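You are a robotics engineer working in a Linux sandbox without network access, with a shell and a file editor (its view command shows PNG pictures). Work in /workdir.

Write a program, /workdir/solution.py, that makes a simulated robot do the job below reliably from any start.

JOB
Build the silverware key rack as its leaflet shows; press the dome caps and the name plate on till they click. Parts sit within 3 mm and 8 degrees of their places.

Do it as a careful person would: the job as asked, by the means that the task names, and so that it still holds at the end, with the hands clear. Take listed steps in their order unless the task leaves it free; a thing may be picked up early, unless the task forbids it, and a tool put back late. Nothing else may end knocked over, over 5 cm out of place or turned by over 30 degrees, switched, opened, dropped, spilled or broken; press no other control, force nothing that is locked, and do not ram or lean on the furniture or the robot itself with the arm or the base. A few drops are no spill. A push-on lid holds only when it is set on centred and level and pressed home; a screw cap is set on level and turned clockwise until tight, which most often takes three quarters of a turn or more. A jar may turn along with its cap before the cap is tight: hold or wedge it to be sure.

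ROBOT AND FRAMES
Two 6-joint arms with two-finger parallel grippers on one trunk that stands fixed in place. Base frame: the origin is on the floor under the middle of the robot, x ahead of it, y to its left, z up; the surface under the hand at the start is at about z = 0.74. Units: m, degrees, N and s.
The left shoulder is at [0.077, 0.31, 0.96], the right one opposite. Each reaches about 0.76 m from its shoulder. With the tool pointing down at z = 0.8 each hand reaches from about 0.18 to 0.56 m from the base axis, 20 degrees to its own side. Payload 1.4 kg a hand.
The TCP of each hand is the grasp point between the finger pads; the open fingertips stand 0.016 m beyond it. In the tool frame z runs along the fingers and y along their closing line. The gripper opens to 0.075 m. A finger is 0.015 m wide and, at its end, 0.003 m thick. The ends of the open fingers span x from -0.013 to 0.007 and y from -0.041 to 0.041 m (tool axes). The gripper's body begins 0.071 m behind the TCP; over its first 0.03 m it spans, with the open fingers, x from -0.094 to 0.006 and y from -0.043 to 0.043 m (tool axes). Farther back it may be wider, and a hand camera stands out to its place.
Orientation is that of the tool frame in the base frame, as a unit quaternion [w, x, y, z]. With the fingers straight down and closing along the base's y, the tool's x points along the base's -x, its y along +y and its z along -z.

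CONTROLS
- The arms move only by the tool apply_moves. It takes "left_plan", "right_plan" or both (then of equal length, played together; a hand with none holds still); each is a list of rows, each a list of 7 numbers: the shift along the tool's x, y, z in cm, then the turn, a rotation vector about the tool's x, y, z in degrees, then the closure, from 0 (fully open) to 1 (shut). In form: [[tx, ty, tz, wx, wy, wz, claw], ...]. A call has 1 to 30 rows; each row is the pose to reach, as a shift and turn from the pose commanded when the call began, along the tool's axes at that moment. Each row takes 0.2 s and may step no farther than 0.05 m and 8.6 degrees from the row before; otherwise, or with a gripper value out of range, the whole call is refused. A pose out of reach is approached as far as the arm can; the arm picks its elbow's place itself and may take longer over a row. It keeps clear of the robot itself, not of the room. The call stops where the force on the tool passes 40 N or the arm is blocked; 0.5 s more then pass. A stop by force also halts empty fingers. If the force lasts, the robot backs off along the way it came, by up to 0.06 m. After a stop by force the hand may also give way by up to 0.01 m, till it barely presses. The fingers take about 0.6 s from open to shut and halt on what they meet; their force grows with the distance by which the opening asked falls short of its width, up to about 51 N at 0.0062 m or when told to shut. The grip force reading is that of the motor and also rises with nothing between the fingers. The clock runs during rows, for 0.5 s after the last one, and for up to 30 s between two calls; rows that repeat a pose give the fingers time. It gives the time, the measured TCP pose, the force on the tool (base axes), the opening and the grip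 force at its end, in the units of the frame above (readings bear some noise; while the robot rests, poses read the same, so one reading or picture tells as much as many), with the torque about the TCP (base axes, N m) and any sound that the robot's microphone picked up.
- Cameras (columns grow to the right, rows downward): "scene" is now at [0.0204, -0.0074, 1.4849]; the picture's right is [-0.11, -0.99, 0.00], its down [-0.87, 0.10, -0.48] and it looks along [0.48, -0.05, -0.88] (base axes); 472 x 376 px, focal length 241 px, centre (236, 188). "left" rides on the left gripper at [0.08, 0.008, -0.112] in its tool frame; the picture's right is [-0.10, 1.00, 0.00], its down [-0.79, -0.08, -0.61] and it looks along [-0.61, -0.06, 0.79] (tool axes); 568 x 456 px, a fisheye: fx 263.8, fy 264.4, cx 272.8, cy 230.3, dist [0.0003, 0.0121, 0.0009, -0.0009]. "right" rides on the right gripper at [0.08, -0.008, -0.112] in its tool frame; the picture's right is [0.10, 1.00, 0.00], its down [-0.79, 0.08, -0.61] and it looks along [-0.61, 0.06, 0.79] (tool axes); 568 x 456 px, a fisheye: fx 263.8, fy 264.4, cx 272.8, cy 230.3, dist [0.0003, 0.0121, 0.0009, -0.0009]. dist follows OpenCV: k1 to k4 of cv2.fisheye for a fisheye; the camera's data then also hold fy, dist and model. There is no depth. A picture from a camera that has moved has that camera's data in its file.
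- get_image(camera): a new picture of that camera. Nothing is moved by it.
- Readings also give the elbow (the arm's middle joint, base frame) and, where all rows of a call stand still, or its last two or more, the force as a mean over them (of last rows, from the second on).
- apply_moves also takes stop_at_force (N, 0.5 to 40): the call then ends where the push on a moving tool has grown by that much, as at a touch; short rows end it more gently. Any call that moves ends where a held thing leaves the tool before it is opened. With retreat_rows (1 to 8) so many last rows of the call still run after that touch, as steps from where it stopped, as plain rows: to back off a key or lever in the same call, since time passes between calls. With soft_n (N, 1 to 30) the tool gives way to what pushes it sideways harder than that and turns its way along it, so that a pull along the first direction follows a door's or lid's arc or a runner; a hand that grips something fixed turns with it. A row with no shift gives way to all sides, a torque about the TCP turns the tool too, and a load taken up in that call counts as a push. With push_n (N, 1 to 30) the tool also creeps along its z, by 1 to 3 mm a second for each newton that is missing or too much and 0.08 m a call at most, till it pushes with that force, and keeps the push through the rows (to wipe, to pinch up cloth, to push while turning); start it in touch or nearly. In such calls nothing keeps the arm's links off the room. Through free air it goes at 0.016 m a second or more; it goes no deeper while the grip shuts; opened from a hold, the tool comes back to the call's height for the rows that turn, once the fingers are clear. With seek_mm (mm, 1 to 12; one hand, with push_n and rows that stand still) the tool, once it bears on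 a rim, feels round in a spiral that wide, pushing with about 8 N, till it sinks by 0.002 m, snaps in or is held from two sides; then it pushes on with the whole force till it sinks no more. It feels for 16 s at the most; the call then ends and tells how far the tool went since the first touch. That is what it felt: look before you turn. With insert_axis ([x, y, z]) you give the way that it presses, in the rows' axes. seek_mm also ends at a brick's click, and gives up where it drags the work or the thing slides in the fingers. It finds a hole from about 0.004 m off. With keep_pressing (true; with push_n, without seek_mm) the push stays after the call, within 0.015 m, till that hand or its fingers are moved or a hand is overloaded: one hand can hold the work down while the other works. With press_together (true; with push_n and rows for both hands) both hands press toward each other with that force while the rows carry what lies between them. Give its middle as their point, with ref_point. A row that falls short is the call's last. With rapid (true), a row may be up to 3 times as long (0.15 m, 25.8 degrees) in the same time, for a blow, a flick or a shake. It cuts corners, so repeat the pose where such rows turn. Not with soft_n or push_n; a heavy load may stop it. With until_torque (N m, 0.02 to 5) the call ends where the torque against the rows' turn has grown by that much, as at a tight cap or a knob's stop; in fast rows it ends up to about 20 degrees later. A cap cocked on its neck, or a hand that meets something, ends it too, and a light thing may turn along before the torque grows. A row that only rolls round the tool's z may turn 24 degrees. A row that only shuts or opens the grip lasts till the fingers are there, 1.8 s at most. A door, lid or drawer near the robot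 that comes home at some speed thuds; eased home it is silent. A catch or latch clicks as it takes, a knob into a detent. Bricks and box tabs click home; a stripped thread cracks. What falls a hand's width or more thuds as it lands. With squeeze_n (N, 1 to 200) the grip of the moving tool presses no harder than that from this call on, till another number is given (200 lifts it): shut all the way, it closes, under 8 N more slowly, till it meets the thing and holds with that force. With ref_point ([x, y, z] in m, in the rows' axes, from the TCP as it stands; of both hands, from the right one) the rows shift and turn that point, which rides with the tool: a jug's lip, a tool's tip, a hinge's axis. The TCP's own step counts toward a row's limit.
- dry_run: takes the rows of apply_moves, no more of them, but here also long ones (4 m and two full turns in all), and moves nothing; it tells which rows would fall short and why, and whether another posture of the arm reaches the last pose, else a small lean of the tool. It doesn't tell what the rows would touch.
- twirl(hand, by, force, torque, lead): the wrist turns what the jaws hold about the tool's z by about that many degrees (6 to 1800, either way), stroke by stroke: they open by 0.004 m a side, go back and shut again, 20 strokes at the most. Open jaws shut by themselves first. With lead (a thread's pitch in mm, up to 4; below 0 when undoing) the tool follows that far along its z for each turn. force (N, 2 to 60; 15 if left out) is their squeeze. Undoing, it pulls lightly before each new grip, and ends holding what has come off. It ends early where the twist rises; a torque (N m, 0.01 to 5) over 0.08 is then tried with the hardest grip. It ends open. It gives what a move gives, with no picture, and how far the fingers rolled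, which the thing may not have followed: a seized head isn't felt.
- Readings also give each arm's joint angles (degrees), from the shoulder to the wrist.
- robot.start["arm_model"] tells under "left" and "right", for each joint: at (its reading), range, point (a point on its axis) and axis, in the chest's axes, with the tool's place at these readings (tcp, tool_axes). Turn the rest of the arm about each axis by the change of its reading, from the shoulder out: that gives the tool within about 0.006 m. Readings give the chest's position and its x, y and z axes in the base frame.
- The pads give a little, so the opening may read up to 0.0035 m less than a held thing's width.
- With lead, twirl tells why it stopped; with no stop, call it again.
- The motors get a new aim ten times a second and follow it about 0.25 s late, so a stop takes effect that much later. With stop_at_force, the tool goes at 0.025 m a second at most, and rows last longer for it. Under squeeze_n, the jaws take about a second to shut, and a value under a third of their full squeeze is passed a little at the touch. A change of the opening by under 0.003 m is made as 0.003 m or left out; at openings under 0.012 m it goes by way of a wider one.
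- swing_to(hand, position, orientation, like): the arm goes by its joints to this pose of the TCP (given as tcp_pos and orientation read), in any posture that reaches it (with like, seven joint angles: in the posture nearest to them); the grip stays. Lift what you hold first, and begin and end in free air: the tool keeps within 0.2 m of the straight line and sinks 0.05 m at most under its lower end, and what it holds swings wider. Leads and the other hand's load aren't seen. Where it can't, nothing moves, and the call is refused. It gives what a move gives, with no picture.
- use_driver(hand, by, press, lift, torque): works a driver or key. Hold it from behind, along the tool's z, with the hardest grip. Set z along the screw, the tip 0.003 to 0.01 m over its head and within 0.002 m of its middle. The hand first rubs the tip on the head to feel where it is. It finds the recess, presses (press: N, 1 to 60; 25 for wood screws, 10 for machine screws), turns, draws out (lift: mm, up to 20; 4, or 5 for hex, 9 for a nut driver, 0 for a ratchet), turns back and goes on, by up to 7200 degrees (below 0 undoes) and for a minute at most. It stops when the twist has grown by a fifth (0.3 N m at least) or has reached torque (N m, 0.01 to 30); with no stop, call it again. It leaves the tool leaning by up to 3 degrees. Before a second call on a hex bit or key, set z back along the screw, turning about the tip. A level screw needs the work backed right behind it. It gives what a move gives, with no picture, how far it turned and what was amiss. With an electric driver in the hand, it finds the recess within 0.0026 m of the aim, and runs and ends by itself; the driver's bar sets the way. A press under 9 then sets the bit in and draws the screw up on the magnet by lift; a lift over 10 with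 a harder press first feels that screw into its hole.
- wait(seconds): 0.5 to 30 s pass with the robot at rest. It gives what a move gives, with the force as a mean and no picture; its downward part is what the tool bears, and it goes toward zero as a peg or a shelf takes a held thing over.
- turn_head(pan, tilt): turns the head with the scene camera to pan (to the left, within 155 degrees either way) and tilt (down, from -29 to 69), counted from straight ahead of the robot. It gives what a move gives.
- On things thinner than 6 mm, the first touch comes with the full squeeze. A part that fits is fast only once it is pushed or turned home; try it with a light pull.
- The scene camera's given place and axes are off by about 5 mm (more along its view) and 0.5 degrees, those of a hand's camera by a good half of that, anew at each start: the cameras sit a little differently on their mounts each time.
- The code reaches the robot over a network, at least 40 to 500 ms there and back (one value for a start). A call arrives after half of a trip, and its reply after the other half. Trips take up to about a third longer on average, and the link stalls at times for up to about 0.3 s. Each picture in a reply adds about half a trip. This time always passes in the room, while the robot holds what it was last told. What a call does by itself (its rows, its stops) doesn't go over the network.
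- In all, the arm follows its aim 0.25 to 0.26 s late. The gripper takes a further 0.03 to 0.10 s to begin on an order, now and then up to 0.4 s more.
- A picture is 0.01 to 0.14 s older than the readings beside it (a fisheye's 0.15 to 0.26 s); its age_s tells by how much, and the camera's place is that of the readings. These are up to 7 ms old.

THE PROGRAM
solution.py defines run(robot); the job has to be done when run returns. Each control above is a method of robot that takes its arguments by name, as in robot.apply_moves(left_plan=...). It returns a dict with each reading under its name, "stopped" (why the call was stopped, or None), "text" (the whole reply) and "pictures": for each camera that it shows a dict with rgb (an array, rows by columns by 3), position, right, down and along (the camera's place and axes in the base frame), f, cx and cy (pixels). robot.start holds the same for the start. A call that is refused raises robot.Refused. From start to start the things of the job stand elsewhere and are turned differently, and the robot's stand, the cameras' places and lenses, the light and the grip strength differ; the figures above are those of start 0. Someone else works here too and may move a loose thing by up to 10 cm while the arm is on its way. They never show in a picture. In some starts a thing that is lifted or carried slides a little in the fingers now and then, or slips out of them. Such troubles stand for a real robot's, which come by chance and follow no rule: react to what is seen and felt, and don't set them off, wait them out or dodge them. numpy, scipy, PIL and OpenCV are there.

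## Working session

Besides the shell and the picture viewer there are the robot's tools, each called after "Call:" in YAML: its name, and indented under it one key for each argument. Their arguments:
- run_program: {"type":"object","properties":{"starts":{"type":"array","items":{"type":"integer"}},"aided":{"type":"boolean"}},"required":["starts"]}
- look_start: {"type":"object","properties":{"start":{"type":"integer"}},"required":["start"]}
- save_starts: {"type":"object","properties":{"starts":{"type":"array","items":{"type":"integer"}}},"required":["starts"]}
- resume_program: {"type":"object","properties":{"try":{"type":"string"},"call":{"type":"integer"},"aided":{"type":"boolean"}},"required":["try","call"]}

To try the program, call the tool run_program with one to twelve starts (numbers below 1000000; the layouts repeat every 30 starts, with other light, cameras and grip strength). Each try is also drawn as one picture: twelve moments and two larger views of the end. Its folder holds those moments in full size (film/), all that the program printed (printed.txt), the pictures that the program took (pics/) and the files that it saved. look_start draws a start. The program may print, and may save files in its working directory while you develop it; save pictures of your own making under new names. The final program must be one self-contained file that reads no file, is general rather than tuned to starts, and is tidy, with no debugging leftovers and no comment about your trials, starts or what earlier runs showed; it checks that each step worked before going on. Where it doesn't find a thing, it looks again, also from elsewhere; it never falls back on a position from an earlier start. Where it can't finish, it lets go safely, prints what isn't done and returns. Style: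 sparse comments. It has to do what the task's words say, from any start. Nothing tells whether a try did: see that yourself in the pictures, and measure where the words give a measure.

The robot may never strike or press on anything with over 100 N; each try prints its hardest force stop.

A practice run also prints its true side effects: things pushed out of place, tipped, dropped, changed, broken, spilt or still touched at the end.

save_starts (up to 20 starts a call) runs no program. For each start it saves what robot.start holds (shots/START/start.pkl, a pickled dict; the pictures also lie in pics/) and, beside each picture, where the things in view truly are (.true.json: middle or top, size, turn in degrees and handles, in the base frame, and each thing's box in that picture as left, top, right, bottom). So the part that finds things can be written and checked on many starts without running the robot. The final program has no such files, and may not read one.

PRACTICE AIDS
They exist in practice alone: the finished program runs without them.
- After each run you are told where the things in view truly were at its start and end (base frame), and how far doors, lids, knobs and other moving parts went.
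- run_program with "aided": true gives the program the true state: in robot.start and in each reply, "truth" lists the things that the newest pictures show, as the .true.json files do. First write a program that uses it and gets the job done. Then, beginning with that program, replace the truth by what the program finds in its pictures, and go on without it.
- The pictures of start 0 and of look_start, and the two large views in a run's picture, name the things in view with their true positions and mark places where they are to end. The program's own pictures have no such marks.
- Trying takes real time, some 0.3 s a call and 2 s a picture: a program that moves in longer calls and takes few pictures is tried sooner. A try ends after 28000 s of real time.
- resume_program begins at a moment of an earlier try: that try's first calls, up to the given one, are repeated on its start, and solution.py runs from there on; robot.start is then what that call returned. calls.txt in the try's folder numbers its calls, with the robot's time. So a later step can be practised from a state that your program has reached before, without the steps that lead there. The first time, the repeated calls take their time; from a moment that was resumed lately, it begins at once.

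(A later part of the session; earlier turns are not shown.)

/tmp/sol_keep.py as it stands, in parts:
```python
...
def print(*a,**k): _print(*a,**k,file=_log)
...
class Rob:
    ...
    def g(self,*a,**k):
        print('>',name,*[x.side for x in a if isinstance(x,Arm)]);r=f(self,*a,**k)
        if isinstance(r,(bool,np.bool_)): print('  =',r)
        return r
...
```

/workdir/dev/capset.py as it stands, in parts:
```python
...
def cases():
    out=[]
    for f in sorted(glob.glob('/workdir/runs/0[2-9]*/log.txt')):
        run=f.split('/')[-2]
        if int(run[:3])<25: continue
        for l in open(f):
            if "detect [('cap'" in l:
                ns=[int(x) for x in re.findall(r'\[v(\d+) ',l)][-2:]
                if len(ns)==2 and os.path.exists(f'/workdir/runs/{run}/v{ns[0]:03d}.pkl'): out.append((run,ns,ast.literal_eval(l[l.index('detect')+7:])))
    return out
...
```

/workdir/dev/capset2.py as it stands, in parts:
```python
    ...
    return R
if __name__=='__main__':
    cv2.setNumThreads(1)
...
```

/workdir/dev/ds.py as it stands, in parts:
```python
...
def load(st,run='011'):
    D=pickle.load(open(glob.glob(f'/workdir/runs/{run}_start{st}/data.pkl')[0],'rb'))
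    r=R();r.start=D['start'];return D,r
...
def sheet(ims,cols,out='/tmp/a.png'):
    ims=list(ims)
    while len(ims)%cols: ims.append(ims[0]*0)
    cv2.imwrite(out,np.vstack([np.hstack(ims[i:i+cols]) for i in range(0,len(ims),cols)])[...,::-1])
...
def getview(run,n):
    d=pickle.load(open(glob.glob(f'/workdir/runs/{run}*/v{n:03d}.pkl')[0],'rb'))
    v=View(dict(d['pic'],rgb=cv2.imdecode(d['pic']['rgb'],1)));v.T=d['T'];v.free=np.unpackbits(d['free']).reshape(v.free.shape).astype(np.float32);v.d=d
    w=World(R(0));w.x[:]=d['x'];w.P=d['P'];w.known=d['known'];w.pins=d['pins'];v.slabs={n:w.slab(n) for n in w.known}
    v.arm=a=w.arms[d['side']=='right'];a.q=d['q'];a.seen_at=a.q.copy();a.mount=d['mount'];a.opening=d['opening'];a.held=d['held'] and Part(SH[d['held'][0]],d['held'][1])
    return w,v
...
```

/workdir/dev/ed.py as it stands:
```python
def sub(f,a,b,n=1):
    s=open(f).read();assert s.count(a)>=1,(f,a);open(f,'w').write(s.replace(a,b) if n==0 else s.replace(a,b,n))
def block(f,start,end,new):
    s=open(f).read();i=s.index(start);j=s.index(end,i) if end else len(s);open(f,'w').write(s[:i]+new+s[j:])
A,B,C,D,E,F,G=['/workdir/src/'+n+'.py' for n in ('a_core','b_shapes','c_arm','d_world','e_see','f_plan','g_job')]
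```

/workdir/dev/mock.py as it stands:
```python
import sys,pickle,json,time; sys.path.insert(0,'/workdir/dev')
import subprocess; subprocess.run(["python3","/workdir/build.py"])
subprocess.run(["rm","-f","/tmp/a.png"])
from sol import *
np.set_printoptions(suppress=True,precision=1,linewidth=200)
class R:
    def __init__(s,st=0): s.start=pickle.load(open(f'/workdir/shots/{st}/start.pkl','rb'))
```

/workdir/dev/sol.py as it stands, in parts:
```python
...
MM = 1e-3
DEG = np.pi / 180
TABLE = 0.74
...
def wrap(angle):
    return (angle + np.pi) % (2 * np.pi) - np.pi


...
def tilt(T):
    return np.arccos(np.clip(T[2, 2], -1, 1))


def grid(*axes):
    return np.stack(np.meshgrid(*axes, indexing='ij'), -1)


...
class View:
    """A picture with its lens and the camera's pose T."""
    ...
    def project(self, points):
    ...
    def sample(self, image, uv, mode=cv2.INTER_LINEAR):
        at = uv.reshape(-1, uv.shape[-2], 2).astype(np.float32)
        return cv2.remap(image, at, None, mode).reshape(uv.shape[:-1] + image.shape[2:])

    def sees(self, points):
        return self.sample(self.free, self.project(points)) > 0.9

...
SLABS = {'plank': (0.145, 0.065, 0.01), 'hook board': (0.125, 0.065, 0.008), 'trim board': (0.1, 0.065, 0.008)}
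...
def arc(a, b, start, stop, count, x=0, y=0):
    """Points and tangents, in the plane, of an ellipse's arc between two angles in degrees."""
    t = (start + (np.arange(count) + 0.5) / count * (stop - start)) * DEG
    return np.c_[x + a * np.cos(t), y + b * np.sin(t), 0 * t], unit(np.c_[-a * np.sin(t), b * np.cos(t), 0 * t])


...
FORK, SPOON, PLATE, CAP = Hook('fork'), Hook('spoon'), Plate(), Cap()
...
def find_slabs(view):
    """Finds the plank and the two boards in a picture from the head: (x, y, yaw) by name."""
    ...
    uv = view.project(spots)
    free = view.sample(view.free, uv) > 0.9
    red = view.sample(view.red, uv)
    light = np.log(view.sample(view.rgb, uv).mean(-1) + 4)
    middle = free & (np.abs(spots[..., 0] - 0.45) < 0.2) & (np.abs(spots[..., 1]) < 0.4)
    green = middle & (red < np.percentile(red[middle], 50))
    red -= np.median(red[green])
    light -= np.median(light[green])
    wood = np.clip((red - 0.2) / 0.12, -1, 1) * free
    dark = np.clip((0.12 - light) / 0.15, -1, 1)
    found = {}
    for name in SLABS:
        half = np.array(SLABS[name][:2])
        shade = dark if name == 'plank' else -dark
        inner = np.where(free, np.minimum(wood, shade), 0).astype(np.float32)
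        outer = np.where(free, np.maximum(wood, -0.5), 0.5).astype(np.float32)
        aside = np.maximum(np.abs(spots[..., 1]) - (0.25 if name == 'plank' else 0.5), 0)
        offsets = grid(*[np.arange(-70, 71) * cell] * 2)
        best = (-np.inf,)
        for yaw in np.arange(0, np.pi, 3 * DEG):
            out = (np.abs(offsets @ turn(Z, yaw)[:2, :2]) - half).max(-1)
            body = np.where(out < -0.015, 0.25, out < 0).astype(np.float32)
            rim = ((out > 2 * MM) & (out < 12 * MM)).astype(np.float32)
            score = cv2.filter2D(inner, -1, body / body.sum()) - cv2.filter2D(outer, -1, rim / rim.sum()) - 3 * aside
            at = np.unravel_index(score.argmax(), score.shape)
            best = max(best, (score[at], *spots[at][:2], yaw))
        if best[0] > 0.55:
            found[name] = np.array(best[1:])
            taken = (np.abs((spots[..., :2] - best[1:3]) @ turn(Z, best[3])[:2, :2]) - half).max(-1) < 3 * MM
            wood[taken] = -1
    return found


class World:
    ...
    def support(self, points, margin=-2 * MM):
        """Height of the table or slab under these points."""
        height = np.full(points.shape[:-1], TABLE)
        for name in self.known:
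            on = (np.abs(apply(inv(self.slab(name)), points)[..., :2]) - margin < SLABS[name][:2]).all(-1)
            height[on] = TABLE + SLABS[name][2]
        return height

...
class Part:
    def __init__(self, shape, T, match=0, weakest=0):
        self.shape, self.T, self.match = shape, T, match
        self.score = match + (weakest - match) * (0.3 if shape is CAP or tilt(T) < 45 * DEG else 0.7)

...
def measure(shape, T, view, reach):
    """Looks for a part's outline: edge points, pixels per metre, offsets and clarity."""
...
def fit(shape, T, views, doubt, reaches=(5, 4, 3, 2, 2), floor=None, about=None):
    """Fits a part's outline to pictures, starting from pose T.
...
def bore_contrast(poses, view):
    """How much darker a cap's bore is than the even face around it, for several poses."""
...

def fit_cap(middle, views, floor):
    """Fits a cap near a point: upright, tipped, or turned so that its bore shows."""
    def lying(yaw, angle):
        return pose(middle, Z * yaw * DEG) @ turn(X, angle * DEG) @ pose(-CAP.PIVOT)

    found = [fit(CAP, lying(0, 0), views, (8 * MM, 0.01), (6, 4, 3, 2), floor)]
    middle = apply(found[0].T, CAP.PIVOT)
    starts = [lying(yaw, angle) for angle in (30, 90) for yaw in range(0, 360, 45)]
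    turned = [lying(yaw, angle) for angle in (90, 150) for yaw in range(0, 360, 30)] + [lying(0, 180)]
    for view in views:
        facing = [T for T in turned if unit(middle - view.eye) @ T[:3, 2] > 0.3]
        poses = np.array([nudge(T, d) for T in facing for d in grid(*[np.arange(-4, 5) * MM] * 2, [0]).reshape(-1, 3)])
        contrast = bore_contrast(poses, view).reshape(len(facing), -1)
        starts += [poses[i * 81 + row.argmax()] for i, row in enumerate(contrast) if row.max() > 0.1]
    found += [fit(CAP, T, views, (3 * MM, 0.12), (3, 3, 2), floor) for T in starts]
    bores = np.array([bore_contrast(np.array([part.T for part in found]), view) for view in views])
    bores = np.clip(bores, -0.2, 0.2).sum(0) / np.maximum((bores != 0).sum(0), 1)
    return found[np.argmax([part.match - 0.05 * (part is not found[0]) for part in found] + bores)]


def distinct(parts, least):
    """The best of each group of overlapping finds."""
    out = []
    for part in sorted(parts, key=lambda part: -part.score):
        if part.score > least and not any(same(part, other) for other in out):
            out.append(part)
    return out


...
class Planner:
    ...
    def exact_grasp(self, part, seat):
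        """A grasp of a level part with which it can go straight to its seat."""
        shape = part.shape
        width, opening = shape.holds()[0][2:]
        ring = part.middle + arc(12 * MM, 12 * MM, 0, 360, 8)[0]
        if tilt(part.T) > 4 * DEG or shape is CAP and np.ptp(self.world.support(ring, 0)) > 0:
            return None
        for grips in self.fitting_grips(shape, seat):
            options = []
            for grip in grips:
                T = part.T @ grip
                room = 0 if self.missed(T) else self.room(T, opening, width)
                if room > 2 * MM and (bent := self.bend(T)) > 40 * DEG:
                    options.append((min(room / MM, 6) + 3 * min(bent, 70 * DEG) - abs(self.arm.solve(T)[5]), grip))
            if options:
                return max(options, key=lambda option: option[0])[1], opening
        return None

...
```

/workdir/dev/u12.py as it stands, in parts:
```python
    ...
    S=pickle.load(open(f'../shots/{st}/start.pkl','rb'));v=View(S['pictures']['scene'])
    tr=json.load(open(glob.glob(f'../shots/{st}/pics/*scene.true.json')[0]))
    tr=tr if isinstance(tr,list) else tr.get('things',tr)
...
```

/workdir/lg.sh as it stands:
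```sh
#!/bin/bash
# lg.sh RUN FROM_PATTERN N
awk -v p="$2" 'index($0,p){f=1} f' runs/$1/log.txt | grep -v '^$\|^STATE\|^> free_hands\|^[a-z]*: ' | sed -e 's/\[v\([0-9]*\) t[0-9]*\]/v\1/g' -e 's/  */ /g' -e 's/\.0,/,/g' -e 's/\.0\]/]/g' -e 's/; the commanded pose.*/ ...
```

View /tmp/a.png

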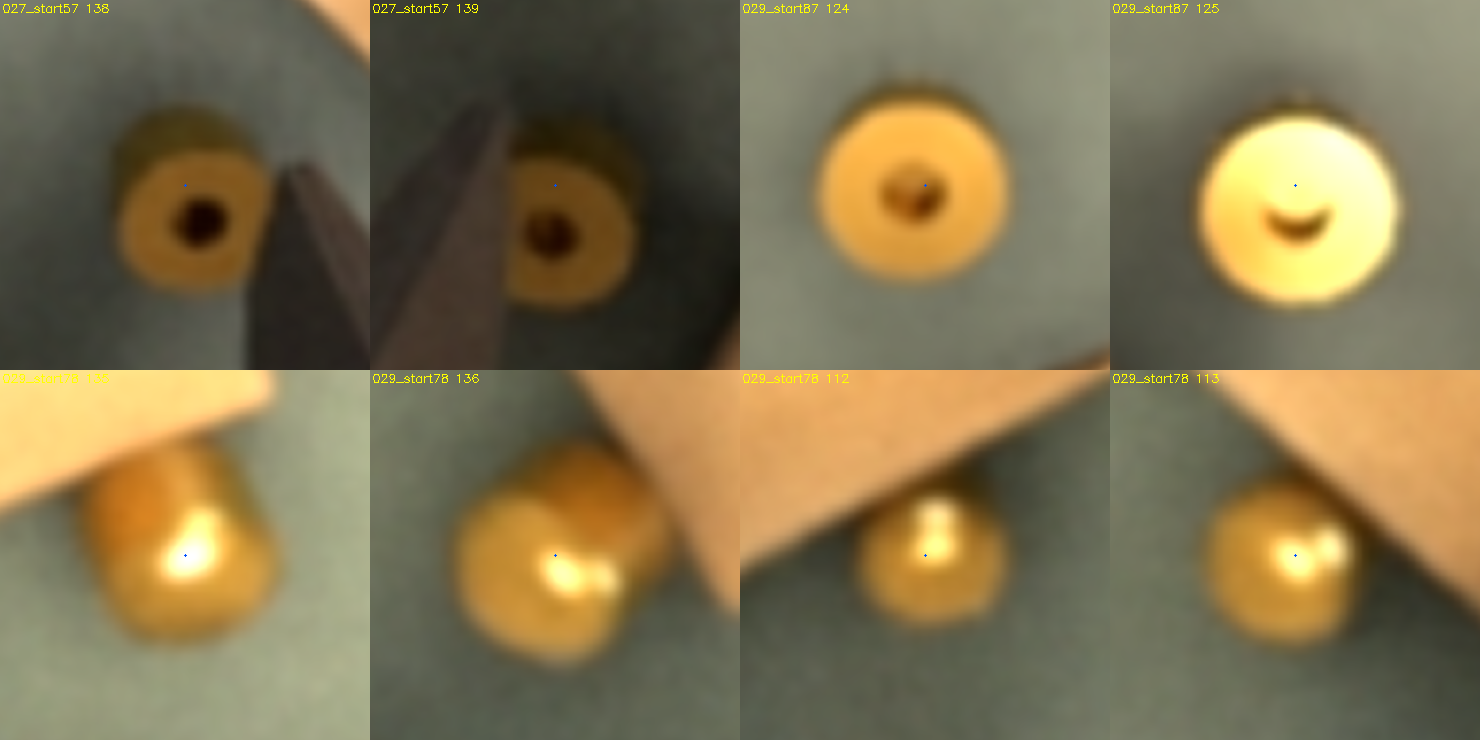

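```bash
cd /workdir/dev; cat > e3.py <<'E'
from ed import *
sub(E,'''def fit_cap(middle, views, floor):''','''def snugness(cap, views):
    """How closely the edges in the pictures follow a cap's outline, but for an even widening."""
    hits, total = 0, 5
    for view in views:
        offset, clear = measure(CAP, cap.T, view, 3)[2:]
        total += len(offset)
        if clear.any():
            hits += np.sum(1 / (1 + ((offset[clear] - np.median(offset[clear])) / 0.5) ** 2))
    return hits / total


def at_edge(cap, floor):
    return np.ptp(floor(cap.middle + arc(13 * MM, 13 * MM, 0, 360, 12)[0], 0)) > 0


def fit_cap(middle, views, floor):''')
sub(E,'''"""Fits a cap near a point: upright, tipped, or turned so that its bore shows."""''','''"""Fits a cap near a point: upright, tipped over a board's edge, on its side or on its dome."""''')
block(E,'''    bores = np.array([bore_contrast(np.array([part.T''','''def distinct''','''    found.append(fit(CAP, lying(0, 180), views, (3 * MM, 0.02), (3, 3, 2), floor))
    bores = np.array([bore_contrast(np.array([part.T for part in found]), view) for view in views])
    score = 1.25 * np.clip(bores, -0.2, 0.2).sum(0) / np.maximum((bores != 0).sum(0), 1)
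    score += [part.match + snugness(part, views) - 0.03 * (part is not found[0])
              - 0.2 * (8 * DEG < tilt(part.T) < 70 * DEG and not at_edge(part, floor)) for part in found]
    return found[score.argmax()]


''')
sub(F,'''        ring = part.middle + arc(12 * MM, 12 * MM, 0, 360, 8)[0]
        if tilt(part.T) > 4 * DEG or shape is CAP and np.ptp(self.world.support(ring, 0)) > 0:''','''        if tilt(part.T) > 4 * DEG or shape is CAP and at_edge(part, self.world.support):''')
sub(E,'''        self.score = match + (weakest - match) * (0.3 if shape is CAP or tilt(T) < 45 * DEG else 0.7)''','''        strictness = 0.3 if shape is CAP else np.interp(tilt(T) / DEG, [25, 40], [0.3, 0.7])
        self.score = match + (weakest - match) * strictness''')
E
python3 e3.py; python3 capset.py; cat > ringset.py <<'E'
from ds import *
import re,ast,os
R=[]
for f in sorted(glob.glob('/workdir/runs/02[79]*/log.txt')):
    run=f.split('/')[-2]
    for l in open(f):
        if "detect [(" in l:
            ns=[int(x) for x in re.findall(r'\[v(\d+) ',l)][-2:]
            if len(ns)<2: continue
            V=[getview(run,n) for n in ns];w=V[1][0];V=[v for _,v in V]
            for name,p,tl,sc in ast.literal_eval(l[l.index('detect')+7:]):
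                p=np.array(p)*MM
                T=[t for v in V for t in v.d['truth'] if name in t['name'] or name in('fork','spoon') and ' hook' in t['name']]
                real=any(norm(t['centre'][:2]-p[:2])<.045 for t in T)
                ring=np.r_[p[:2],TABLE]+arc(.04,.04,0,360,24)[0];out=[]
                for th in (.06,.1):
                    h=n=0
                    for v in V:
                        lit=v.rgb.mean(-1)>40;g=lit&(v.red<np.percentile(v.red[lit],20));red=v.red-np.median(v.red[g])
                        s=v.sees(ring);ok=(v.sample(red,v.project(ring))<th)|(w.support(ring,5*MM)>TABLE);h+=(ok&s).sum();n+=s.sum()
                    out.append(h/max(n,1))
                R.append((real,round(out[0],2),round(out[1],2),run,ns,name,(p*1e3).round().tolist(),tl,sc))
print(len(R))
for r in sorted([r for r in R if r[0]])[:10]: print(*r)
F=sorted([r for r in R if not r[0]]);print(len(F))
for r in F[::-1][:28]: print(*r)
E
python3 ringset.py
```

```text
208 bad 7 bad close 1 old bad 16 scores [0.0, 0.54, 0.61, 0.74]
tilted 54
025_start7 [5, 6] [ 497. -366.  749.] 0.27 0 0 26 0.64
027_start49 [176, 177] [ 482. -484.  752.] 0.34 0 31 33 0.64
027_start49 [176, 177] [ 572. -443.  749.] 0.35 0 0 31 0.54
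027_start57 [5, 6] [ 419. -242.  746.] 0.25 180 156 157 0.71
029_start66 [5, 6] [ 458. -355.  749.] 0.28 0 0 34 0.63
029_start78 [112, 113] [ 577. -316.  753.] 0.24 0 32 35 0.56
029_start78 [135, 136] [ 577. -163.  750.] 0.2 27 0 0 0.68
610
True 0.0 0.0 027_start4 [46, 47] fork [539.0, 267.0, 757.0] 0 0.54
True 0.0 0.0 027_start4 [189, 190] cap [330.0, -314.0, 750.0] 85 0.66
True 0.0 0.0 029_start80 [28, 29] spoon [508.0, 401.0, 751.0] 0 0.44
True 0.0 0.0 029_start80 [47, 48] spoon [511.0, 401.0, 751.0] 0 0.43
True 0.0 0.0 029_start80 [80, 81] spoon [505.0, 401.0, 752.0] 5 0.47
True 0.0 0.0 029_start80 [99, 100] spoon [491.0, 400.0, 752.0] 0 0.55
True 0.0 0.0 029_start80 [105, 106] spoon [489.0, 398.0, 753.0] 7 0.43
True 0.02 0.02 029_start80 [1, 2] spoon [507.0, 397.0, 752.0] 5 0.44
True 0.02 0.02 029_start80 [53, 54] fork [511.0, 521.0, 754.0] 7 0.44
True 0.02 0.04 029_start80 [30, 31] fork [518.0, 460.0, 749.0] 0 0.42
116
False 1.0 1.0 029_start68 [231, 232] fork [735.0, -374.0, 753.0] 34 0.41
False 1.0 1.0 029_start68 [211, 212] spoon [267.0, 31.0, 765.0] 78 0.41
False 1.0 1.0 029_start68 [207, 208] fork [283.0, 170.0, 756.0] 41 0.43
False 1.0 1.0 029_start68 [179, 180] fork [516.0, -224.0, 762.0] 78 0.4
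False 1.0 1.0 029_start68 [177, 178] fork [514.0, -224.0, 762.0] 72 0.45
False 1.0 1.0 029_start68 [161, 162] fork [283.0, 171.0, 755.0] 41 0.43
False 1.0 1.0 027_start57 [5, 6] cap [557.0, -252.0, 755.0] 140 0.48
False 1.0 1.0 027_start4 [168, 169] cap [327.0, -310.0, 749.0] 0 0.8
False 1.0 1.0 027_start4 [152, 153] cap [327.0, -311.0, 750.0] 0 0.78
False 1.0 1.0 027_start4 [113, 114] spoon [329.0, 312.0, 749.0] 0 0.58
False 1.0 1.0 027_start4 [107, 108] spoon [540.0, 204.0, 759.0] 0 0.6
False 1.0 1.0 027_start4 [89, 90] spoon [329.0, 310.0, 749.0] 0 0.62
False 1.0 1.0 027_start4 [83, 84] spoon [548.0, 145.0, 758.0] 0 0.66
False 1.0 1.0 027_start4 [63, 64] fork [468.0, 359.0, 756.0] 14 0.67
False 1.0 1.0 027_start4 [52, 53] fork [331.0, 311.0, 746.0] 0 0.61
False 1.0 1.0 027_start4 [5, 6] cap [548.0, -261.0, 757.0] 0 0.68
False 1.0 1.0 027_start4 [5, 6] cap [542.0, -471.0, 749.0] 0 0.69
False 1.0 1.0 027_start4 [5, 6] cap [414.0, -438.0, 745.0] 178 0.65
False 1.0 1.0 027_start4 [3, 4] plate [544.0, -357.0, 763.0] 0 0.76
False 1.0 1.0 027_start4 [1, 2] spoon [545.0, 157.0, 758.0] 0 0.63
False 1.0 1.0 027_start4 [1, 2] fork [459.0, 368.0, 757.0] 27 0.47
False 1.0 1.0 027_start38 [1, 2] fork [396.0, 175.0, 760.0] 42 0.51
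False 0.98 1.0 027_start4 [5, 6] cap [589.0, -251.0, 749.0] 0 0.67
False 0.96 1.0 029_start70 [5, 6] cap [549.0, -303.0, 755.0] 146 0.45
False 0.96 1.0 029_start68 [5, 6] cap [554.0, -157.0, 761.0] 31 0.46
False 0.94 1.0 029_start78 [5, 6] cap [545.0, -202.0, 761.0] 31 0.45
False 0.92 1.0 027_start48 [5, 6] cap [546.0, -204.0, 761.0] 31 0.46
False 0.92 0.94 029_start82 [5, 6] cap [539.0, -84.0, 757.0] 93 0.44
```

```bash
cd /workdir; ./lg.sh 029_start80 "> overview" 50 300; cd dev; cat > w6.py <<'E'
from ds import *
for n in (1,2,3,28):
    w,v=getview('029_start80',n);print(n,w.known,w.x[24:]*np.tile([1e3,1e3,1/DEG],3),[(t['name'],t['centre'],t['yaw']) for t in v.d['truth'] if 'board' in t['name']])
E
python3 w6.py; cat t4.py; python3 t4.py 029_start80
```

```text
> overview
v1 p57/57 v2 p92/93 detect [('spoon', [507, 397, 752], 5, 0.44), ('spoon', [510, 337, 752], 11, 0.44), ('fork', [522, 459, 749], 0, 0.43), ('spoon', [463, 452, 763], 32, 0.4)]
v3 p86/86 v4 p77/77 detect [('plate', [548, -199, 763], 0, 0.7)]
v5 p88/88 v6 p75/76 detect [('cap', [460, -188, 757], 0, 0.8), ('cap', [510, -197, 757], 0, 0.76), ('cap', [513, -108, 757], 0, 0.76), ('cap', [590, -170, 749], 0, 0.65), ('cap', [551, -152, 757], 90, 0.45)]
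v7 p175/175 > drag_plank
v8 p109/109 settle [ 0.5 0.9 -1.7] v9 p82/82 settle [ 0. -0.1 1.8] v10 p188/188 > drag_plank
v11 p88/88 settle [ 1.9 -1.9 1.4] v12 p77/77 settle [-0.1 -0.2 -0.8] v13 p171/172 
=== MOUNT plate [ 0. 46. 0.7]
v14 v15 p52/52 detect [('plate', [546, -197, 763], 0, 0.8)]
> pick right
v16 settle [-0.2 0.5 -0.9] v17 settle [-1.4 -0.5 -1.3] v18 o21.1 held pad [ 0.1 -0.1 6.5] up [0.2 0.5] m 0.84
> thread right
v19 p88/89 o21.1 held pad [ 0.3 -0. 6. ] up [0. 0.6] m 0.87 on plank [-3.5 46.4 14.8] [ 0.6 1.1 -0.6]
settle [-0.1 1.4 0.5] v20 p89/89 o21.1 held pad [ 0.2 -0.1 6.1] up [0.5 0.6] m 0.86 on plank [ 1.7 46.6 10.2] [ 0.1 -0.7 -0.2]
v21 p84/84 o21.1 held pad [ 0. -0.1 6.4] up [0.6 0.7] m 0.84 on plank [ 1. 46.3 3.9] [0.1 0.1 0.1]
v22 p84/84 o21.1 held pad [-0. -0.1 6.5] up [0.6 0.6] m 0.85 on plank [ 1. 46.2 3.1] [ 0.1 -0. 0.2]
> let_go right
> sits right
v23 p181/181 v24 p131/131 = True
> press right
v25 p121/130 settle [1.1 1.6 0.7] > push right
 TEXT heard: snap
 clicked True
 TRUE name plate [0.242, 0.027, 0.753] 84.0 0 [0.751, 0.755] rel [ 0.2 46.3 3. ] 0
=== MOUNT fork [-35. -6. 0.]
v26 v27 detect []
v28 v29 detect [('spoon', [508, 341, 751], 0, 0.57), ('spoon', [508, 401, 751], 0, 0.44), ('fork', [517, 463, 757], 10, 0.42), ('fork', [519, 525, 749], 0, 0.42), ('fork', [686, 306, 757], 40, 0.4)]
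v30 v31 detect [('fork', [518, 460, 749], 0, 0.42)]
> pick left
v32 settle [-1.9 -0.3 -2. ] v33 settle [-0. 0.2 0.6] v34 o5.7 held pad [ 0.2 -64.2 25.2] up [ 6.9 -21.2] m 0.55
> set_down left
v35 p142/142 o5.2 settle [1.1 0. 0.6] > let_go left
v36 p67/67 v37 p36/36 detect [('fork', [326, 296, 747], 0, 0.67)]
> pick left
v38 p49/50 settle [0.9 0.7 1. ] v39 p35/35 settle [-0.7 0.1 -0. ] v40 p45/45 o12.5 held pad [ -0.5 -56.5 33.9] up [-18.6 0.7] m 0.78
> thread left
v41 p110/110 o12.5 held pad [ -0.5 -56.1 34.9] up [-18.9 0.9] m 0.84 on plank [-31.9 -0.2 15.5] [ 1.3 -0.4 -0.5]
settle [-0.7 -0.9 0.3] v42 p107/107 o12.5 held pad [ -0.4 -55.7 35.4] up [-19.4 0.9] m 0.85 on plank [-36.6 -4.3 12.2] [0.8 0.2 0. ]
v43 p104/104 o12.5 held pad [ -0.5 -55.6 35.5] up [-19.9 1. ] m 0.87 on plank [-34.9 -6.1 5.5] [ 0.5 0.3 -0. ]
v44 p104/104 o12.5 held pad [ -0.6 -55.2 35.7] up [-20.2 1.2] m 0.85 on plank [-34.5 -6.3 0.9] [0.4 0.6 0. ]
> let_go left
> sits left
v45 p117/122 v46 p176/179 = True
 TRUE fork hook [0.307, -0.015, 0.772] 84.0 0 [0.75, 0.793] rel [-34.8 -22.8 22. ] 0
=== MOUNT fork [35. -6. 0.]
v47 p97/97 v48 p71/71 detect [('spoon', [511, 401, 751], 0, 0.43), ('spoon', [512, 340, 750], 0, 0.42)]
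v49 p171/171 v50 p147/148 detect [('fork', [304, -13, 758], 0, 0.65)]
v51 p60/63 v52 detect [('spoon', [506, 343, 752], 5, 0.61)]
v53 v54 detect [('fork', [511, 521, 754], 7, 0.44), ('fork', [686, 304, 757], 41, 0.43), ('spoon', [507, 339, 751], 0, 0.41)]
v55 v56 detect [('fork', [516, 525, 751], 0, 0.5)]
1 {'trim board', 'plank'} [ 478.9   75.    92.8    0.     0.     0.   515.  -202.5   90. ] [('hook board', [0.517, 0.426, 0.744], -90.0), ('trim board', [0.51, -0.2, 0.75], -90.0)]
2 {'trim board', 'plank'} [ 478.1   76.9   92.8    0.     0.     0.   515.  -202.5   90. ] [('hook board', [0.517, 0.426, 0.744], -90.0), ('trim board', [0.51, -0.2, 0.75], -90.0)]
3 {'trim board', 'plank'} [ 477.5   77.9   92.5    0.     0.     0.   513.4 -198.7   90.2] [('trim board', [0.51, -0.2, 0.75], -90.0), ('hook board', [0.517, 0.426, 0.744], -90.0)]
28 {'trim board', 'plank'} [ 286.8   24.3   84.2    0.     0.     0.   509.  -197.6   90.2] [('hook board', [0.517, 0.426, 0.744], -90.0), ('trim board', [0.51, -0.2, 0.75], -90.0)]
from ds import *
ims=[]
for f in sys.argv[1:]:
  for g in sorted(glob.glob(f'/workdir/runs/{f}/pics/*_scene.png'))[-1:]:
    d=json.load(open(g[:-3]+'json'));d['rgb']=cv2.imread(g)[...,::-1];v=View(d);F=find_slabs(v);print(f,{k:(x*[1e3,1e3,1/DEG]) for k,x in F.items()})
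    im=cv2.resize(d['rgb'],None,fx=2,fy=2,interpolation=cv2.INTER_CUBIC)
    for k,x in F.items():
        for p in v.project(apply(flat(x),slab_edges(k,Z)[0])): cv2.circle(im,tuple(np.int32(p*2+1)),1,(255,0,255) if k=='plank' else (0,0,255),-1)
    ims.append(im[100:600,100:850])
sheet(ims,2)
029_start80 {'plank': array([475.,  75.,  93.]), 'trim board': array([ 515. , -202.5,   90. ])}
```

View /tmp/a.png

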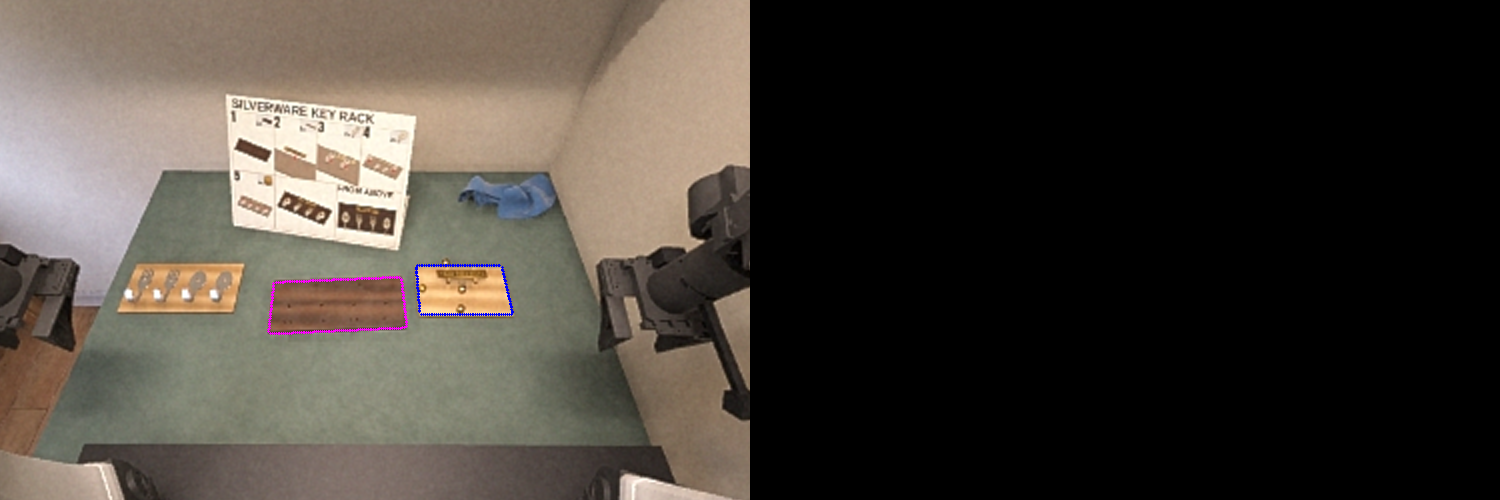

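```bash
cd /workdir/dev; ls ../shots | wc -l; cat > slabset.py <<'E'
from ds import *
import inspect,sol
from multiprocessing import Pool
src=inspect.getsource(find_slabs).replace("        if best[0] > ","        SC[name]=best[0]\n        if best[0] > ")
SC={};exec(src)
def one(g):
    d=json.load(open(g[:-3]+'json'));d['rgb']=cv2.imread(g)[...,::-1];v=View(d);F=find_slabs(v)
    if 'shots' in g: T=json.load(open(g[:-3]+'true.json'));T=T if isinstance(T,list) else T['things']
    else:
        T=[]
        for f in sorted(glob.glob(g.split('/pics')[0]+'/v00[1-6].pkl')): T+=list(pickle.load(open(f,'rb'))['truth'])
    out=[]
    for k in SLABS:
        t=[t for t in T if k in t['name']]
        e=None
        if t and k in F: e=(round(norm(F[k][:2]-t[0]['centre'][:2])*1e3),round(abs(wrap(2*(F[k][2]-t[0]['yaw']*DEG)))/2/DEG))
        out.append((round(float(SC[k]),2),e))
    return g.split('/')[3],out
G=[sorted(glob.glob(r+'/pics/*_scene.png'))[-1] for r in sorted(glob.glob('/workdir/runs/02[5-79]*'))]+sorted(glob.glob('/workdir/shots/*/pics/*scene.png'))
if __name__=='__main__':
    cv2.setNumThreads(1)
    with Pool(2) as P: R=P.map(one,G)
    for n,o in R:
        if len(sys.argv)>1 or any(s<.8 or e is None or e[0]>22 or e[1]>5 for s,e in o): print(n,*o)
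    print(len(R),np.percentile([[s for s,e in o] for n,o in R],[10,50],axis=0).round(2).tolist())
E
time python3 slabset.py
```

```text
30
025_start1 (1.28, (6, 1)) (0.79, (10, 1)) (0.77, (4, 0))
025_start7 (1.27, (130, 23)) (0.78, (6, 0)) (0.79, (2, 0))
026_start1 (1.28, None) (0.77, None) (0.76, None)
026_start7 (1.28, None) (0.79, None) (0.8, None)
027_start38 (1.19, (151, 6)) (0.8, (19, 1)) (0.82, (16, 0))
027_start48 (0.8, (201, 43)) (1.08, (11, 1)) (1.11, (13, 0))
027_start49 (0.89, (226, 85)) (1.2, (15, 2)) (1.11, (21, 0))
027_start57 (1.32, (147, 38)) (0.66, (10, 1)) (0.77, (10, 0))
027_start7 (0.79, (278, 2)) (1.01, (6, 0)) (1.06, (5, 0))
029_start66 (1.28, (6, 2)) (0.82, (2, 0)) (0.73, (8, 0))
029_start68 (1.31, (13, 0)) (0.65, (15, 1)) (0.61, (11, 0))
029_start70 (1.24, (84, 51)) (0.92, (3, 0)) (0.8, (6, 0))
029_start78 (1.19, (71, 8)) (0.92, (13, 1)) (0.82, (9, 0))
029_start80 (1.31, (1, 1)) (0.55, None) (0.62, (6, 0))
029_start87 (1.25, (7, 1)) (0.56, (8, 1)) (0.32, None)
1 (1.28, (4, 1)) (0.77, (10, 1)) (0.76, (3, 0))
10 (1.34, (4, 0)) (0.9, (6, 0)) (0.75, (8, 3))
11 (1.37, (8, 0)) (0.97, (8, 1)) (0.79, (7, 0))
13 (1.31, (5, 0)) (0.49, None) (0.81, (6, 1))
14 (1.36, (7, 0)) (0.83, (5, 0)) (0.76, (7, 1))
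15 (1.08, (2, 0)) (0.96, (5, 1)) (0.44, None)
17 (1.21, (9, 2)) (0.56, (15, 1)) (0.51, None)
18 (1.25, (6, 2)) (0.78, (5, 1)) (0.45, None)
19 (1.35, (7, 2)) (0.99, (8, 1)) (0.27, None)
2 (1.19, (10, 0)) (0.45, None) (0.72, (8, 0))
20 (1.25, (20, 1)) (0.76, (23, 0)) (0.85, (19, 0))
21 (1.29, (10, 0)) (0.68, (13, 1)) (0.49, None)
22 (1.23, (10, 1)) (0.81, (12, 1)) (0.07, None)
23 (1.13, (10, 3)) (0.64, (11, 1)) (0.57, (17, 0))
24 (1.3, (6, 0)) (1.01, (9, 0)) (0.02, None)
25 (1.26, (4, 1)) (0.38, None) (0.68, (8, 0))
26 (1.26, (3, 0)) (0.7, (2, 0)) (0.69, (7, 0))
27 (1.12, (1, 1)) (0.82, (1, 1)) (0.21, None)
28 (1.28, (13, 1)) (0.86, (16, 0)) (0.67, (12, 0))
3 (1.28, (3, 1)) (0.75, (1, 1)) (0.78, (8, 0))
5 (1.29, (3, 1)) (0.66, (587, 2)) (0.05, None)
7 (1.28, (4, 1)) (0.79, (6, 0)) (0.8, (5, 0))
9 (1.3, (5, 1)) (0.7, (6, 1)) (0.68, (3, 0))
48 [[1.13, 0.56, 0.3], [1.27, 0.8, 0.77]]
real	0m54.199s
user	1m45.513s
sys	0m1.258s
```

```bash
cd /workdir/dev; cat > w7.py <<'E'
from ds import *
ims=[]
for r in ('runs/029_start80','runs/029_start87','runs/029_start68','shots/21','shots/17','runs/027_start57'):
    g=sorted(glob.glob(f'/workdir/{r}/pics/*scene.png'))[-1]
    d=json.load(open(g[:-3]+'json'));d['rgb']=cv2.imread(g)[...,::-1];view=View(d)
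    cell=2.5*MM
    spots = grid(np.arange(0.12, 0.82, cell), np.arange(-0.66, 0.72, cell), [TABLE + 0.01])[:, :, 0]
    uv = view.project(spots);free = view.sample(view.free, uv) > 0.9;red = view.sample(view.red, uv);yel=view.sample(view.yellow,uv)
    light = np.log(view.sample(view.rgb, uv).mean(-1) + 4)
    middle = free & (np.abs(spots[..., 0] - 0.45) < 0.2) & (np.abs(spots[..., 1]) < 0.4)
    green = middle & (red < np.percentile(red[middle], 50))
    red -= np.median(red[green]);light -= np.median(light[green]);yel-=np.median(yel[green])
    f=lambda a:np.ascontiguousarray(np.clip(a,0,255).astype(np.uint8)[40:240][::-1,::-1][:,:500+0])
    col=lambda a:cv2.applyColorMap(f(a*255),cv2.COLORMAP_JET)[...,::-1]
    ims+=[f(view.sample(view.rgb,uv)),col(red/.6),col((red+yel)/1.2)]
sheet(ims,3)
E
python3 w7.py
```

```text
(no output)
```

View /tmp/a.png

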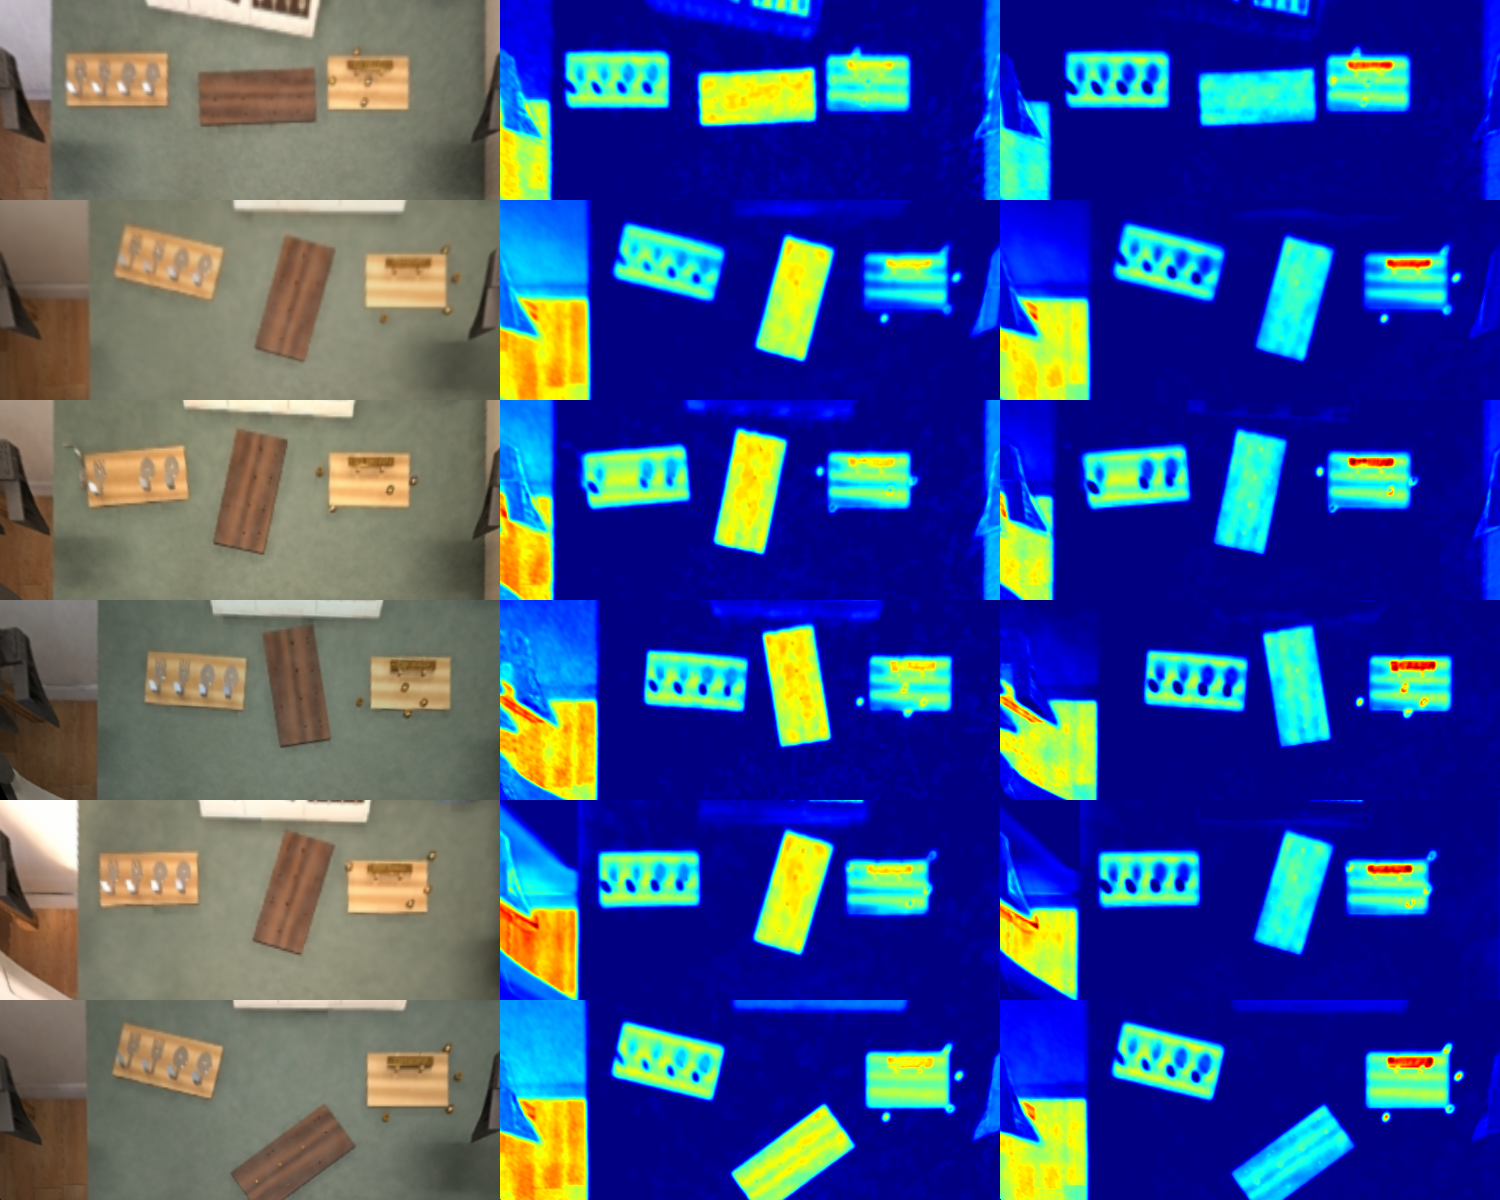

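```bash
cd /workdir/dev; python3 - <<'E'
from ed import *
sub(D,"wood = np.clip((red - 0.2) / 0.12, -1, 1) * free","wood = np.clip((red - 0.11) / 0.07, -1, 1) * free")
E
sed -i 's/s<.8 or e is None or e\[0\]>22 or e\[1\]>5/s<.95 or e is None or 22<e[0]<70 or e[0]>300 or e[1]>3 and e[0]<22/' slabset.py; python3 slabset.py
```

```text
025_start1 (1.4, (6, 1)) (0.84, (10, 1)) (0.78, (4, 0))
025_start7 (1.37, (130, 23)) (0.5, None) (0.45, None)
026_start1 (1.41, None) (0.83, None) (0.76, None)
026_start7 (1.11, None) (0.52, None) (0.45, None)
027_start38 (1.42, (151, 6)) (0.59, (19, 1)) (0.58, (15, 3))
027_start4 (1.36, (5, 0)) (0.48, None) (0.46, None)
027_start48 (1.01, (201, 43)) (0.82, (9, 1)) (1.04, (13, 3))
027_start49 (0.93, (226, 85)) (0.95, (16, 1)) (0.78, (21, 3))
027_start57 (1.31, (147, 38)) (0.38, None) (0.54, None)
027_start7 (0.91, (275, 2)) (0.6, (6, 0)) (0.71, (2, 3))
029_start66 (1.41, (6, 2)) (0.62, (2, 0)) (0.62, (8, 0))
029_start68 (1.39, (13, 0)) (0.47, None) (0.73, (11, 3))
029_start70 (1.4, (84, 51)) (0.7, (3, 0)) (0.51, None)
029_start78 (1.33, (71, 8)) (0.79, (13, 2)) (0.54, None)
029_start79 (1.41, (14, 1)) (0.87, (15, 1)) (0.63, (15, 3))
029_start80 (1.34, (1, 1)) (0.4, None) (0.61, (4, 3))
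029_start82 (1.41, (8, 1)) (0.58, (7, 1)) (0.84, (5, 2))
029_start87 (1.4, (7, 1)) (0.42, None) (0.67, (13, 3))
0 (1.32, (12, 0)) (1.06, (9, 1)) (0.64, (11, 0))
1 (1.41, (4, 1)) (0.83, (10, 1)) (0.76, (3, 0))
10 (1.27, (4, 0)) (0.6, (6, 0)) (0.47, None)
11 (1.32, (8, 0)) (0.72, (8, 1)) (0.55, (9, 3))
12 (1.41, (6, 2)) (0.75, (7, 1)) (0.74, (8, 0))
13 (1.36, (5, 0)) (0.44, None) (0.71, (8, 2))
14 (1.36, (7, 0)) (0.52, None) (0.63, (7, 1))
15 (1.27, (4, 0)) (0.87, (5, 1)) (0.3, None)
16 (1.26, (6, 1)) (0.67, (9, 0)) (0.61, (8, 3))
17 (1.39, (9, 2)) (0.46, None) (0.67, (7, 0))
18 (1.36, (4, 2)) (0.84, (5, 1)) (0.62, (6, 3))
19 (1.36, (7, 1)) (0.86, (8, 1)) (0.22, None)
2 (1.3, (11, 0)) (0.49, None) (0.72, (8, 0))
20 (1.44, (20, 1)) (0.64, (23, 0)) (0.84, (19, 0))
21 (1.44, (10, 0)) (0.77, (13, 1)) (0.73, (8, 0))
22 (1.2, (11, 2)) (0.7, (12, 1)) (0.25, None)
23 (1.41, (10, 0)) (0.45, None) (0.74, (18, 0))
24 (1.43, (6, 0)) (1.06, (9, 0)) (0.21, None)
25 (1.41, (4, 1)) (0.44, None) (0.7, (8, 0))
26 (1.41, (3, 0)) (0.41, None) (0.56, (7, 3))
27 (1.22, (2, 1)) (0.75, (1, 2)) (0.23, None)
28 (1.44, (13, 1)) (0.85, (16, 0)) (0.66, (12, 3))
29 (1.42, (12, 0)) (0.65, (10, 0)) (0.87, (12, 0))
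3 (1.38, (3, 1)) (0.47, None) (0.55, (8, 3))
4 (1.36, (5, 0)) (0.5, None) (0.5, None)
5 (1.38, (3, 1)) (0.48, None) (0.56, (10, 3))
6 (1.36, (14, 2)) (0.65, (15, 3)) (0.59, (16, 3))
7 (1.11, (4, 1)) (0.52, None) (0.45, None)
8 (1.41, (6, 0)) (0.55, None) (0.63, (9, 3))
9 (1.34, (5, 1)) (0.62, (6, 1)) (0.59, (3, 3))
48 [[1.17, 0.44, 0.4], [1.37, 0.62, 0.62]]
```

```bash
cd /workdir/dev; python3 - <<'E'
from ed import *
sub(D,"    wood = np.clip((red - 0.11) / 0.07, -1, 1) * free\n","")
sub(D,"np.where(free, np.minimum(wood, shade), 0)","np.where(free, np.clip((red - 0.1) / 0.07, -1, shade), 0)")
sub(D,"np.where(free, np.maximum(wood, -0.5), 0.5)","np.where(free, np.clip((red - 0.2) / 0.12, -0.5, 1), 0.5)")
sub(D,"wood[taken] = -1","red[taken] = 0")
E
python3 slabset.py
```

```text
025_start7 (1.49, (130, 23)) (0.99, (376, 72)) (0.98, (2, 0))
026_start1 (1.47, None) (0.99, None) (0.96, None)
026_start7 (1.46, None) (1.03, None) (0.98, None)
027_start57 (1.49, (147, 38)) (0.76, (344, 76)) (0.99, (10, 0))
029_start68 (1.49, (13, 0)) (0.78, (15, 1)) (1.09, (11, 0))
029_start80 (1.49, (1, 1)) (0.69, (3, 0)) (1.04, (4, 0))
029_start82 (1.49, (8, 1)) (0.93, (7, 1)) (1.13, (5, 2))
029_start87 (1.49, (7, 1)) (0.78, (8, 1)) (0.99, (11, 0))
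13 (1.49, (5, 0)) (0.78, (985, 84)) (1.1, (6, 2))
15 (1.42, (4, 0)) (1.13, (5, 1)) (0.91, (436, 89))
17 (1.45, (9, 2)) (0.73, (15, 1)) (0.97, (7, 0))
19 (1.49, (7, 2)) (1.26, (8, 1)) (0.7, (545, 78))
2 (1.46, (10, 0)) (0.71, (70, 89)) (1.04, (8, 0))
20 (1.47, (20, 1)) (0.9, (23, 0)) (1.07, (19, 0))
22 (1.46, (10, 1)) (1.09, (12, 1)) (1.0, (530, 62))
23 (1.43, (10, 0)) (0.75, (11, 1)) (1.02, (17, 0))
24 (1.49, (6, 0)) (1.3, (9, 0)) (0.87, (476, 85))
25 (1.48, (4, 1)) (0.79, (76, 87)) (1.08, (8, 0))
26 (1.48, (3, 0)) (0.84, (2, 0)) (0.96, (7, 0))
27 (1.45, (2, 1)) (1.24, (1, 2)) (0.61, (452, 90))
3 (1.49, (3, 1)) (0.88, (1, 1)) (1.01, (8, 0))
5 (1.49, (3, 1)) (1.21, (303, 67)) (1.11, (3, 3))
7 (1.46, (4, 1)) (1.03, (374, 72)) (0.98, (5, 0))
48 [[1.44, 0.77, 0.96], [1.48, 1.01, 1.01]]
```

```bash
cd /workdir/dev; python3 - <<'E'
from ed import *
sub(D,"np.where(free, np.clip((red - 0.2) / 0.12, -0.5, 1), 0.5)","np.where(free, np.clip(np.maximum((red - 0.2) / 0.12, (light - 0.3) / 0.15), -0.5, 1), 0.5)")
E
python3 slabset.py
```

```text
026_start1 (1.47, None) (0.99, None) (0.96, None)
026_start7 (1.46, None) (0.98, None) (0.98, None)
027_start57 (1.49, (147, 38)) (0.74, (10, 2)) (0.99, (10, 0))
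029_start68 (1.49, (13, 0)) (0.78, (15, 1)) (1.09, (11, 0))
029_start80 (1.49, (1, 1)) (0.68, (3, 0)) (1.04, (4, 0))
029_start82 (1.49, (8, 1)) (0.93, (7, 1)) (1.13, (5, 2))
029_start87 (1.49, (7, 1)) (0.78, (8, 1)) (0.97, (9, 0))
13 (1.49, (5, 0)) (0.71, (592, 6)) (0.38, None)
15 (1.42, (4, 0)) (1.1, (5, 1)) (0.71, (893, 89))
17 (1.45, (9, 2)) (0.73, (15, 1)) (0.97, (7, 0))
19 (1.49, (7, 2)) (1.19, (8, 1)) (0.36, None)
2 (1.46, (10, 0)) (0.68, (574, 4)) (0.59, (608, 6))
20 (1.47, (20, 1)) (0.9, (23, 0)) (1.07, (19, 0))
22 (1.46, (10, 1)) (1.09, (12, 1)) (0.36, None)
23 (1.43, (10, 0)) (0.75, (11, 1)) (1.02, (17, 0))
24 (1.49, (6, 0)) (1.26, (9, 0)) (0.35, None)
25 (1.48, (4, 1)) (0.68, (634, 15)) (0.53, None)
26 (1.48, (3, 0)) (0.84, (2, 0)) (0.96, (7, 0))
27 (1.45, (2, 1)) (1.23, (3, 2)) (0.34, None)
3 (1.49, (3, 1)) (0.88, (1, 1)) (1.01, (8, 0))
5 (1.49, (3, 1)) (0.72, (625, 2)) (0.61, (374, 90))
48 [[1.44, 0.73, 0.49], [1.48, 1.0, 0.99]]
```

```bash
cd /workdir/dev; python3 - <<'E'
from ed import *
sub(D,"        shade = dark if name == 'plank' else -dark\n","        shade = np.clip((0.12 - light) / 0.15, -1, 1) if name == 'plank' else 1\n")
sub(D,"    dark = np.clip((0.12 - light) / 0.15, -1, 1)\n","")
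sub(D,"        outer = np.where(free, np.clip(np.maximum((red - 0.2) / 0.12, (light - 0.3) / 0.15), -0.5, 1), 0.5).astype(np.float32)\n","        outer = np.maximum((red - 0.2) / 0.12, (light - 0.3) / 0.15)\n        outer = np.where(free, np.clip(outer, -0.5, 1), 0.5).astype(np.float32)\n")
E
python3 slabset.py
```

```text
026_start1 (1.47, None) (1.41, None) (1.48, None)
026_start7 (1.46, None) (1.41, None) (1.32, None)
20 (1.47, (20, 1)) (1.41, (23, 0)) (1.46, (21, 0))
27 (1.45, (2, 1)) (1.31, (1, 1)) (1.24, (430, 0))
5 (1.49, (3, 1)) (1.05, (737, 5)) (1.22, (509, 90))
48 [[1.44, 1.31, 1.31], [1.48, 1.4, 1.39]]
```

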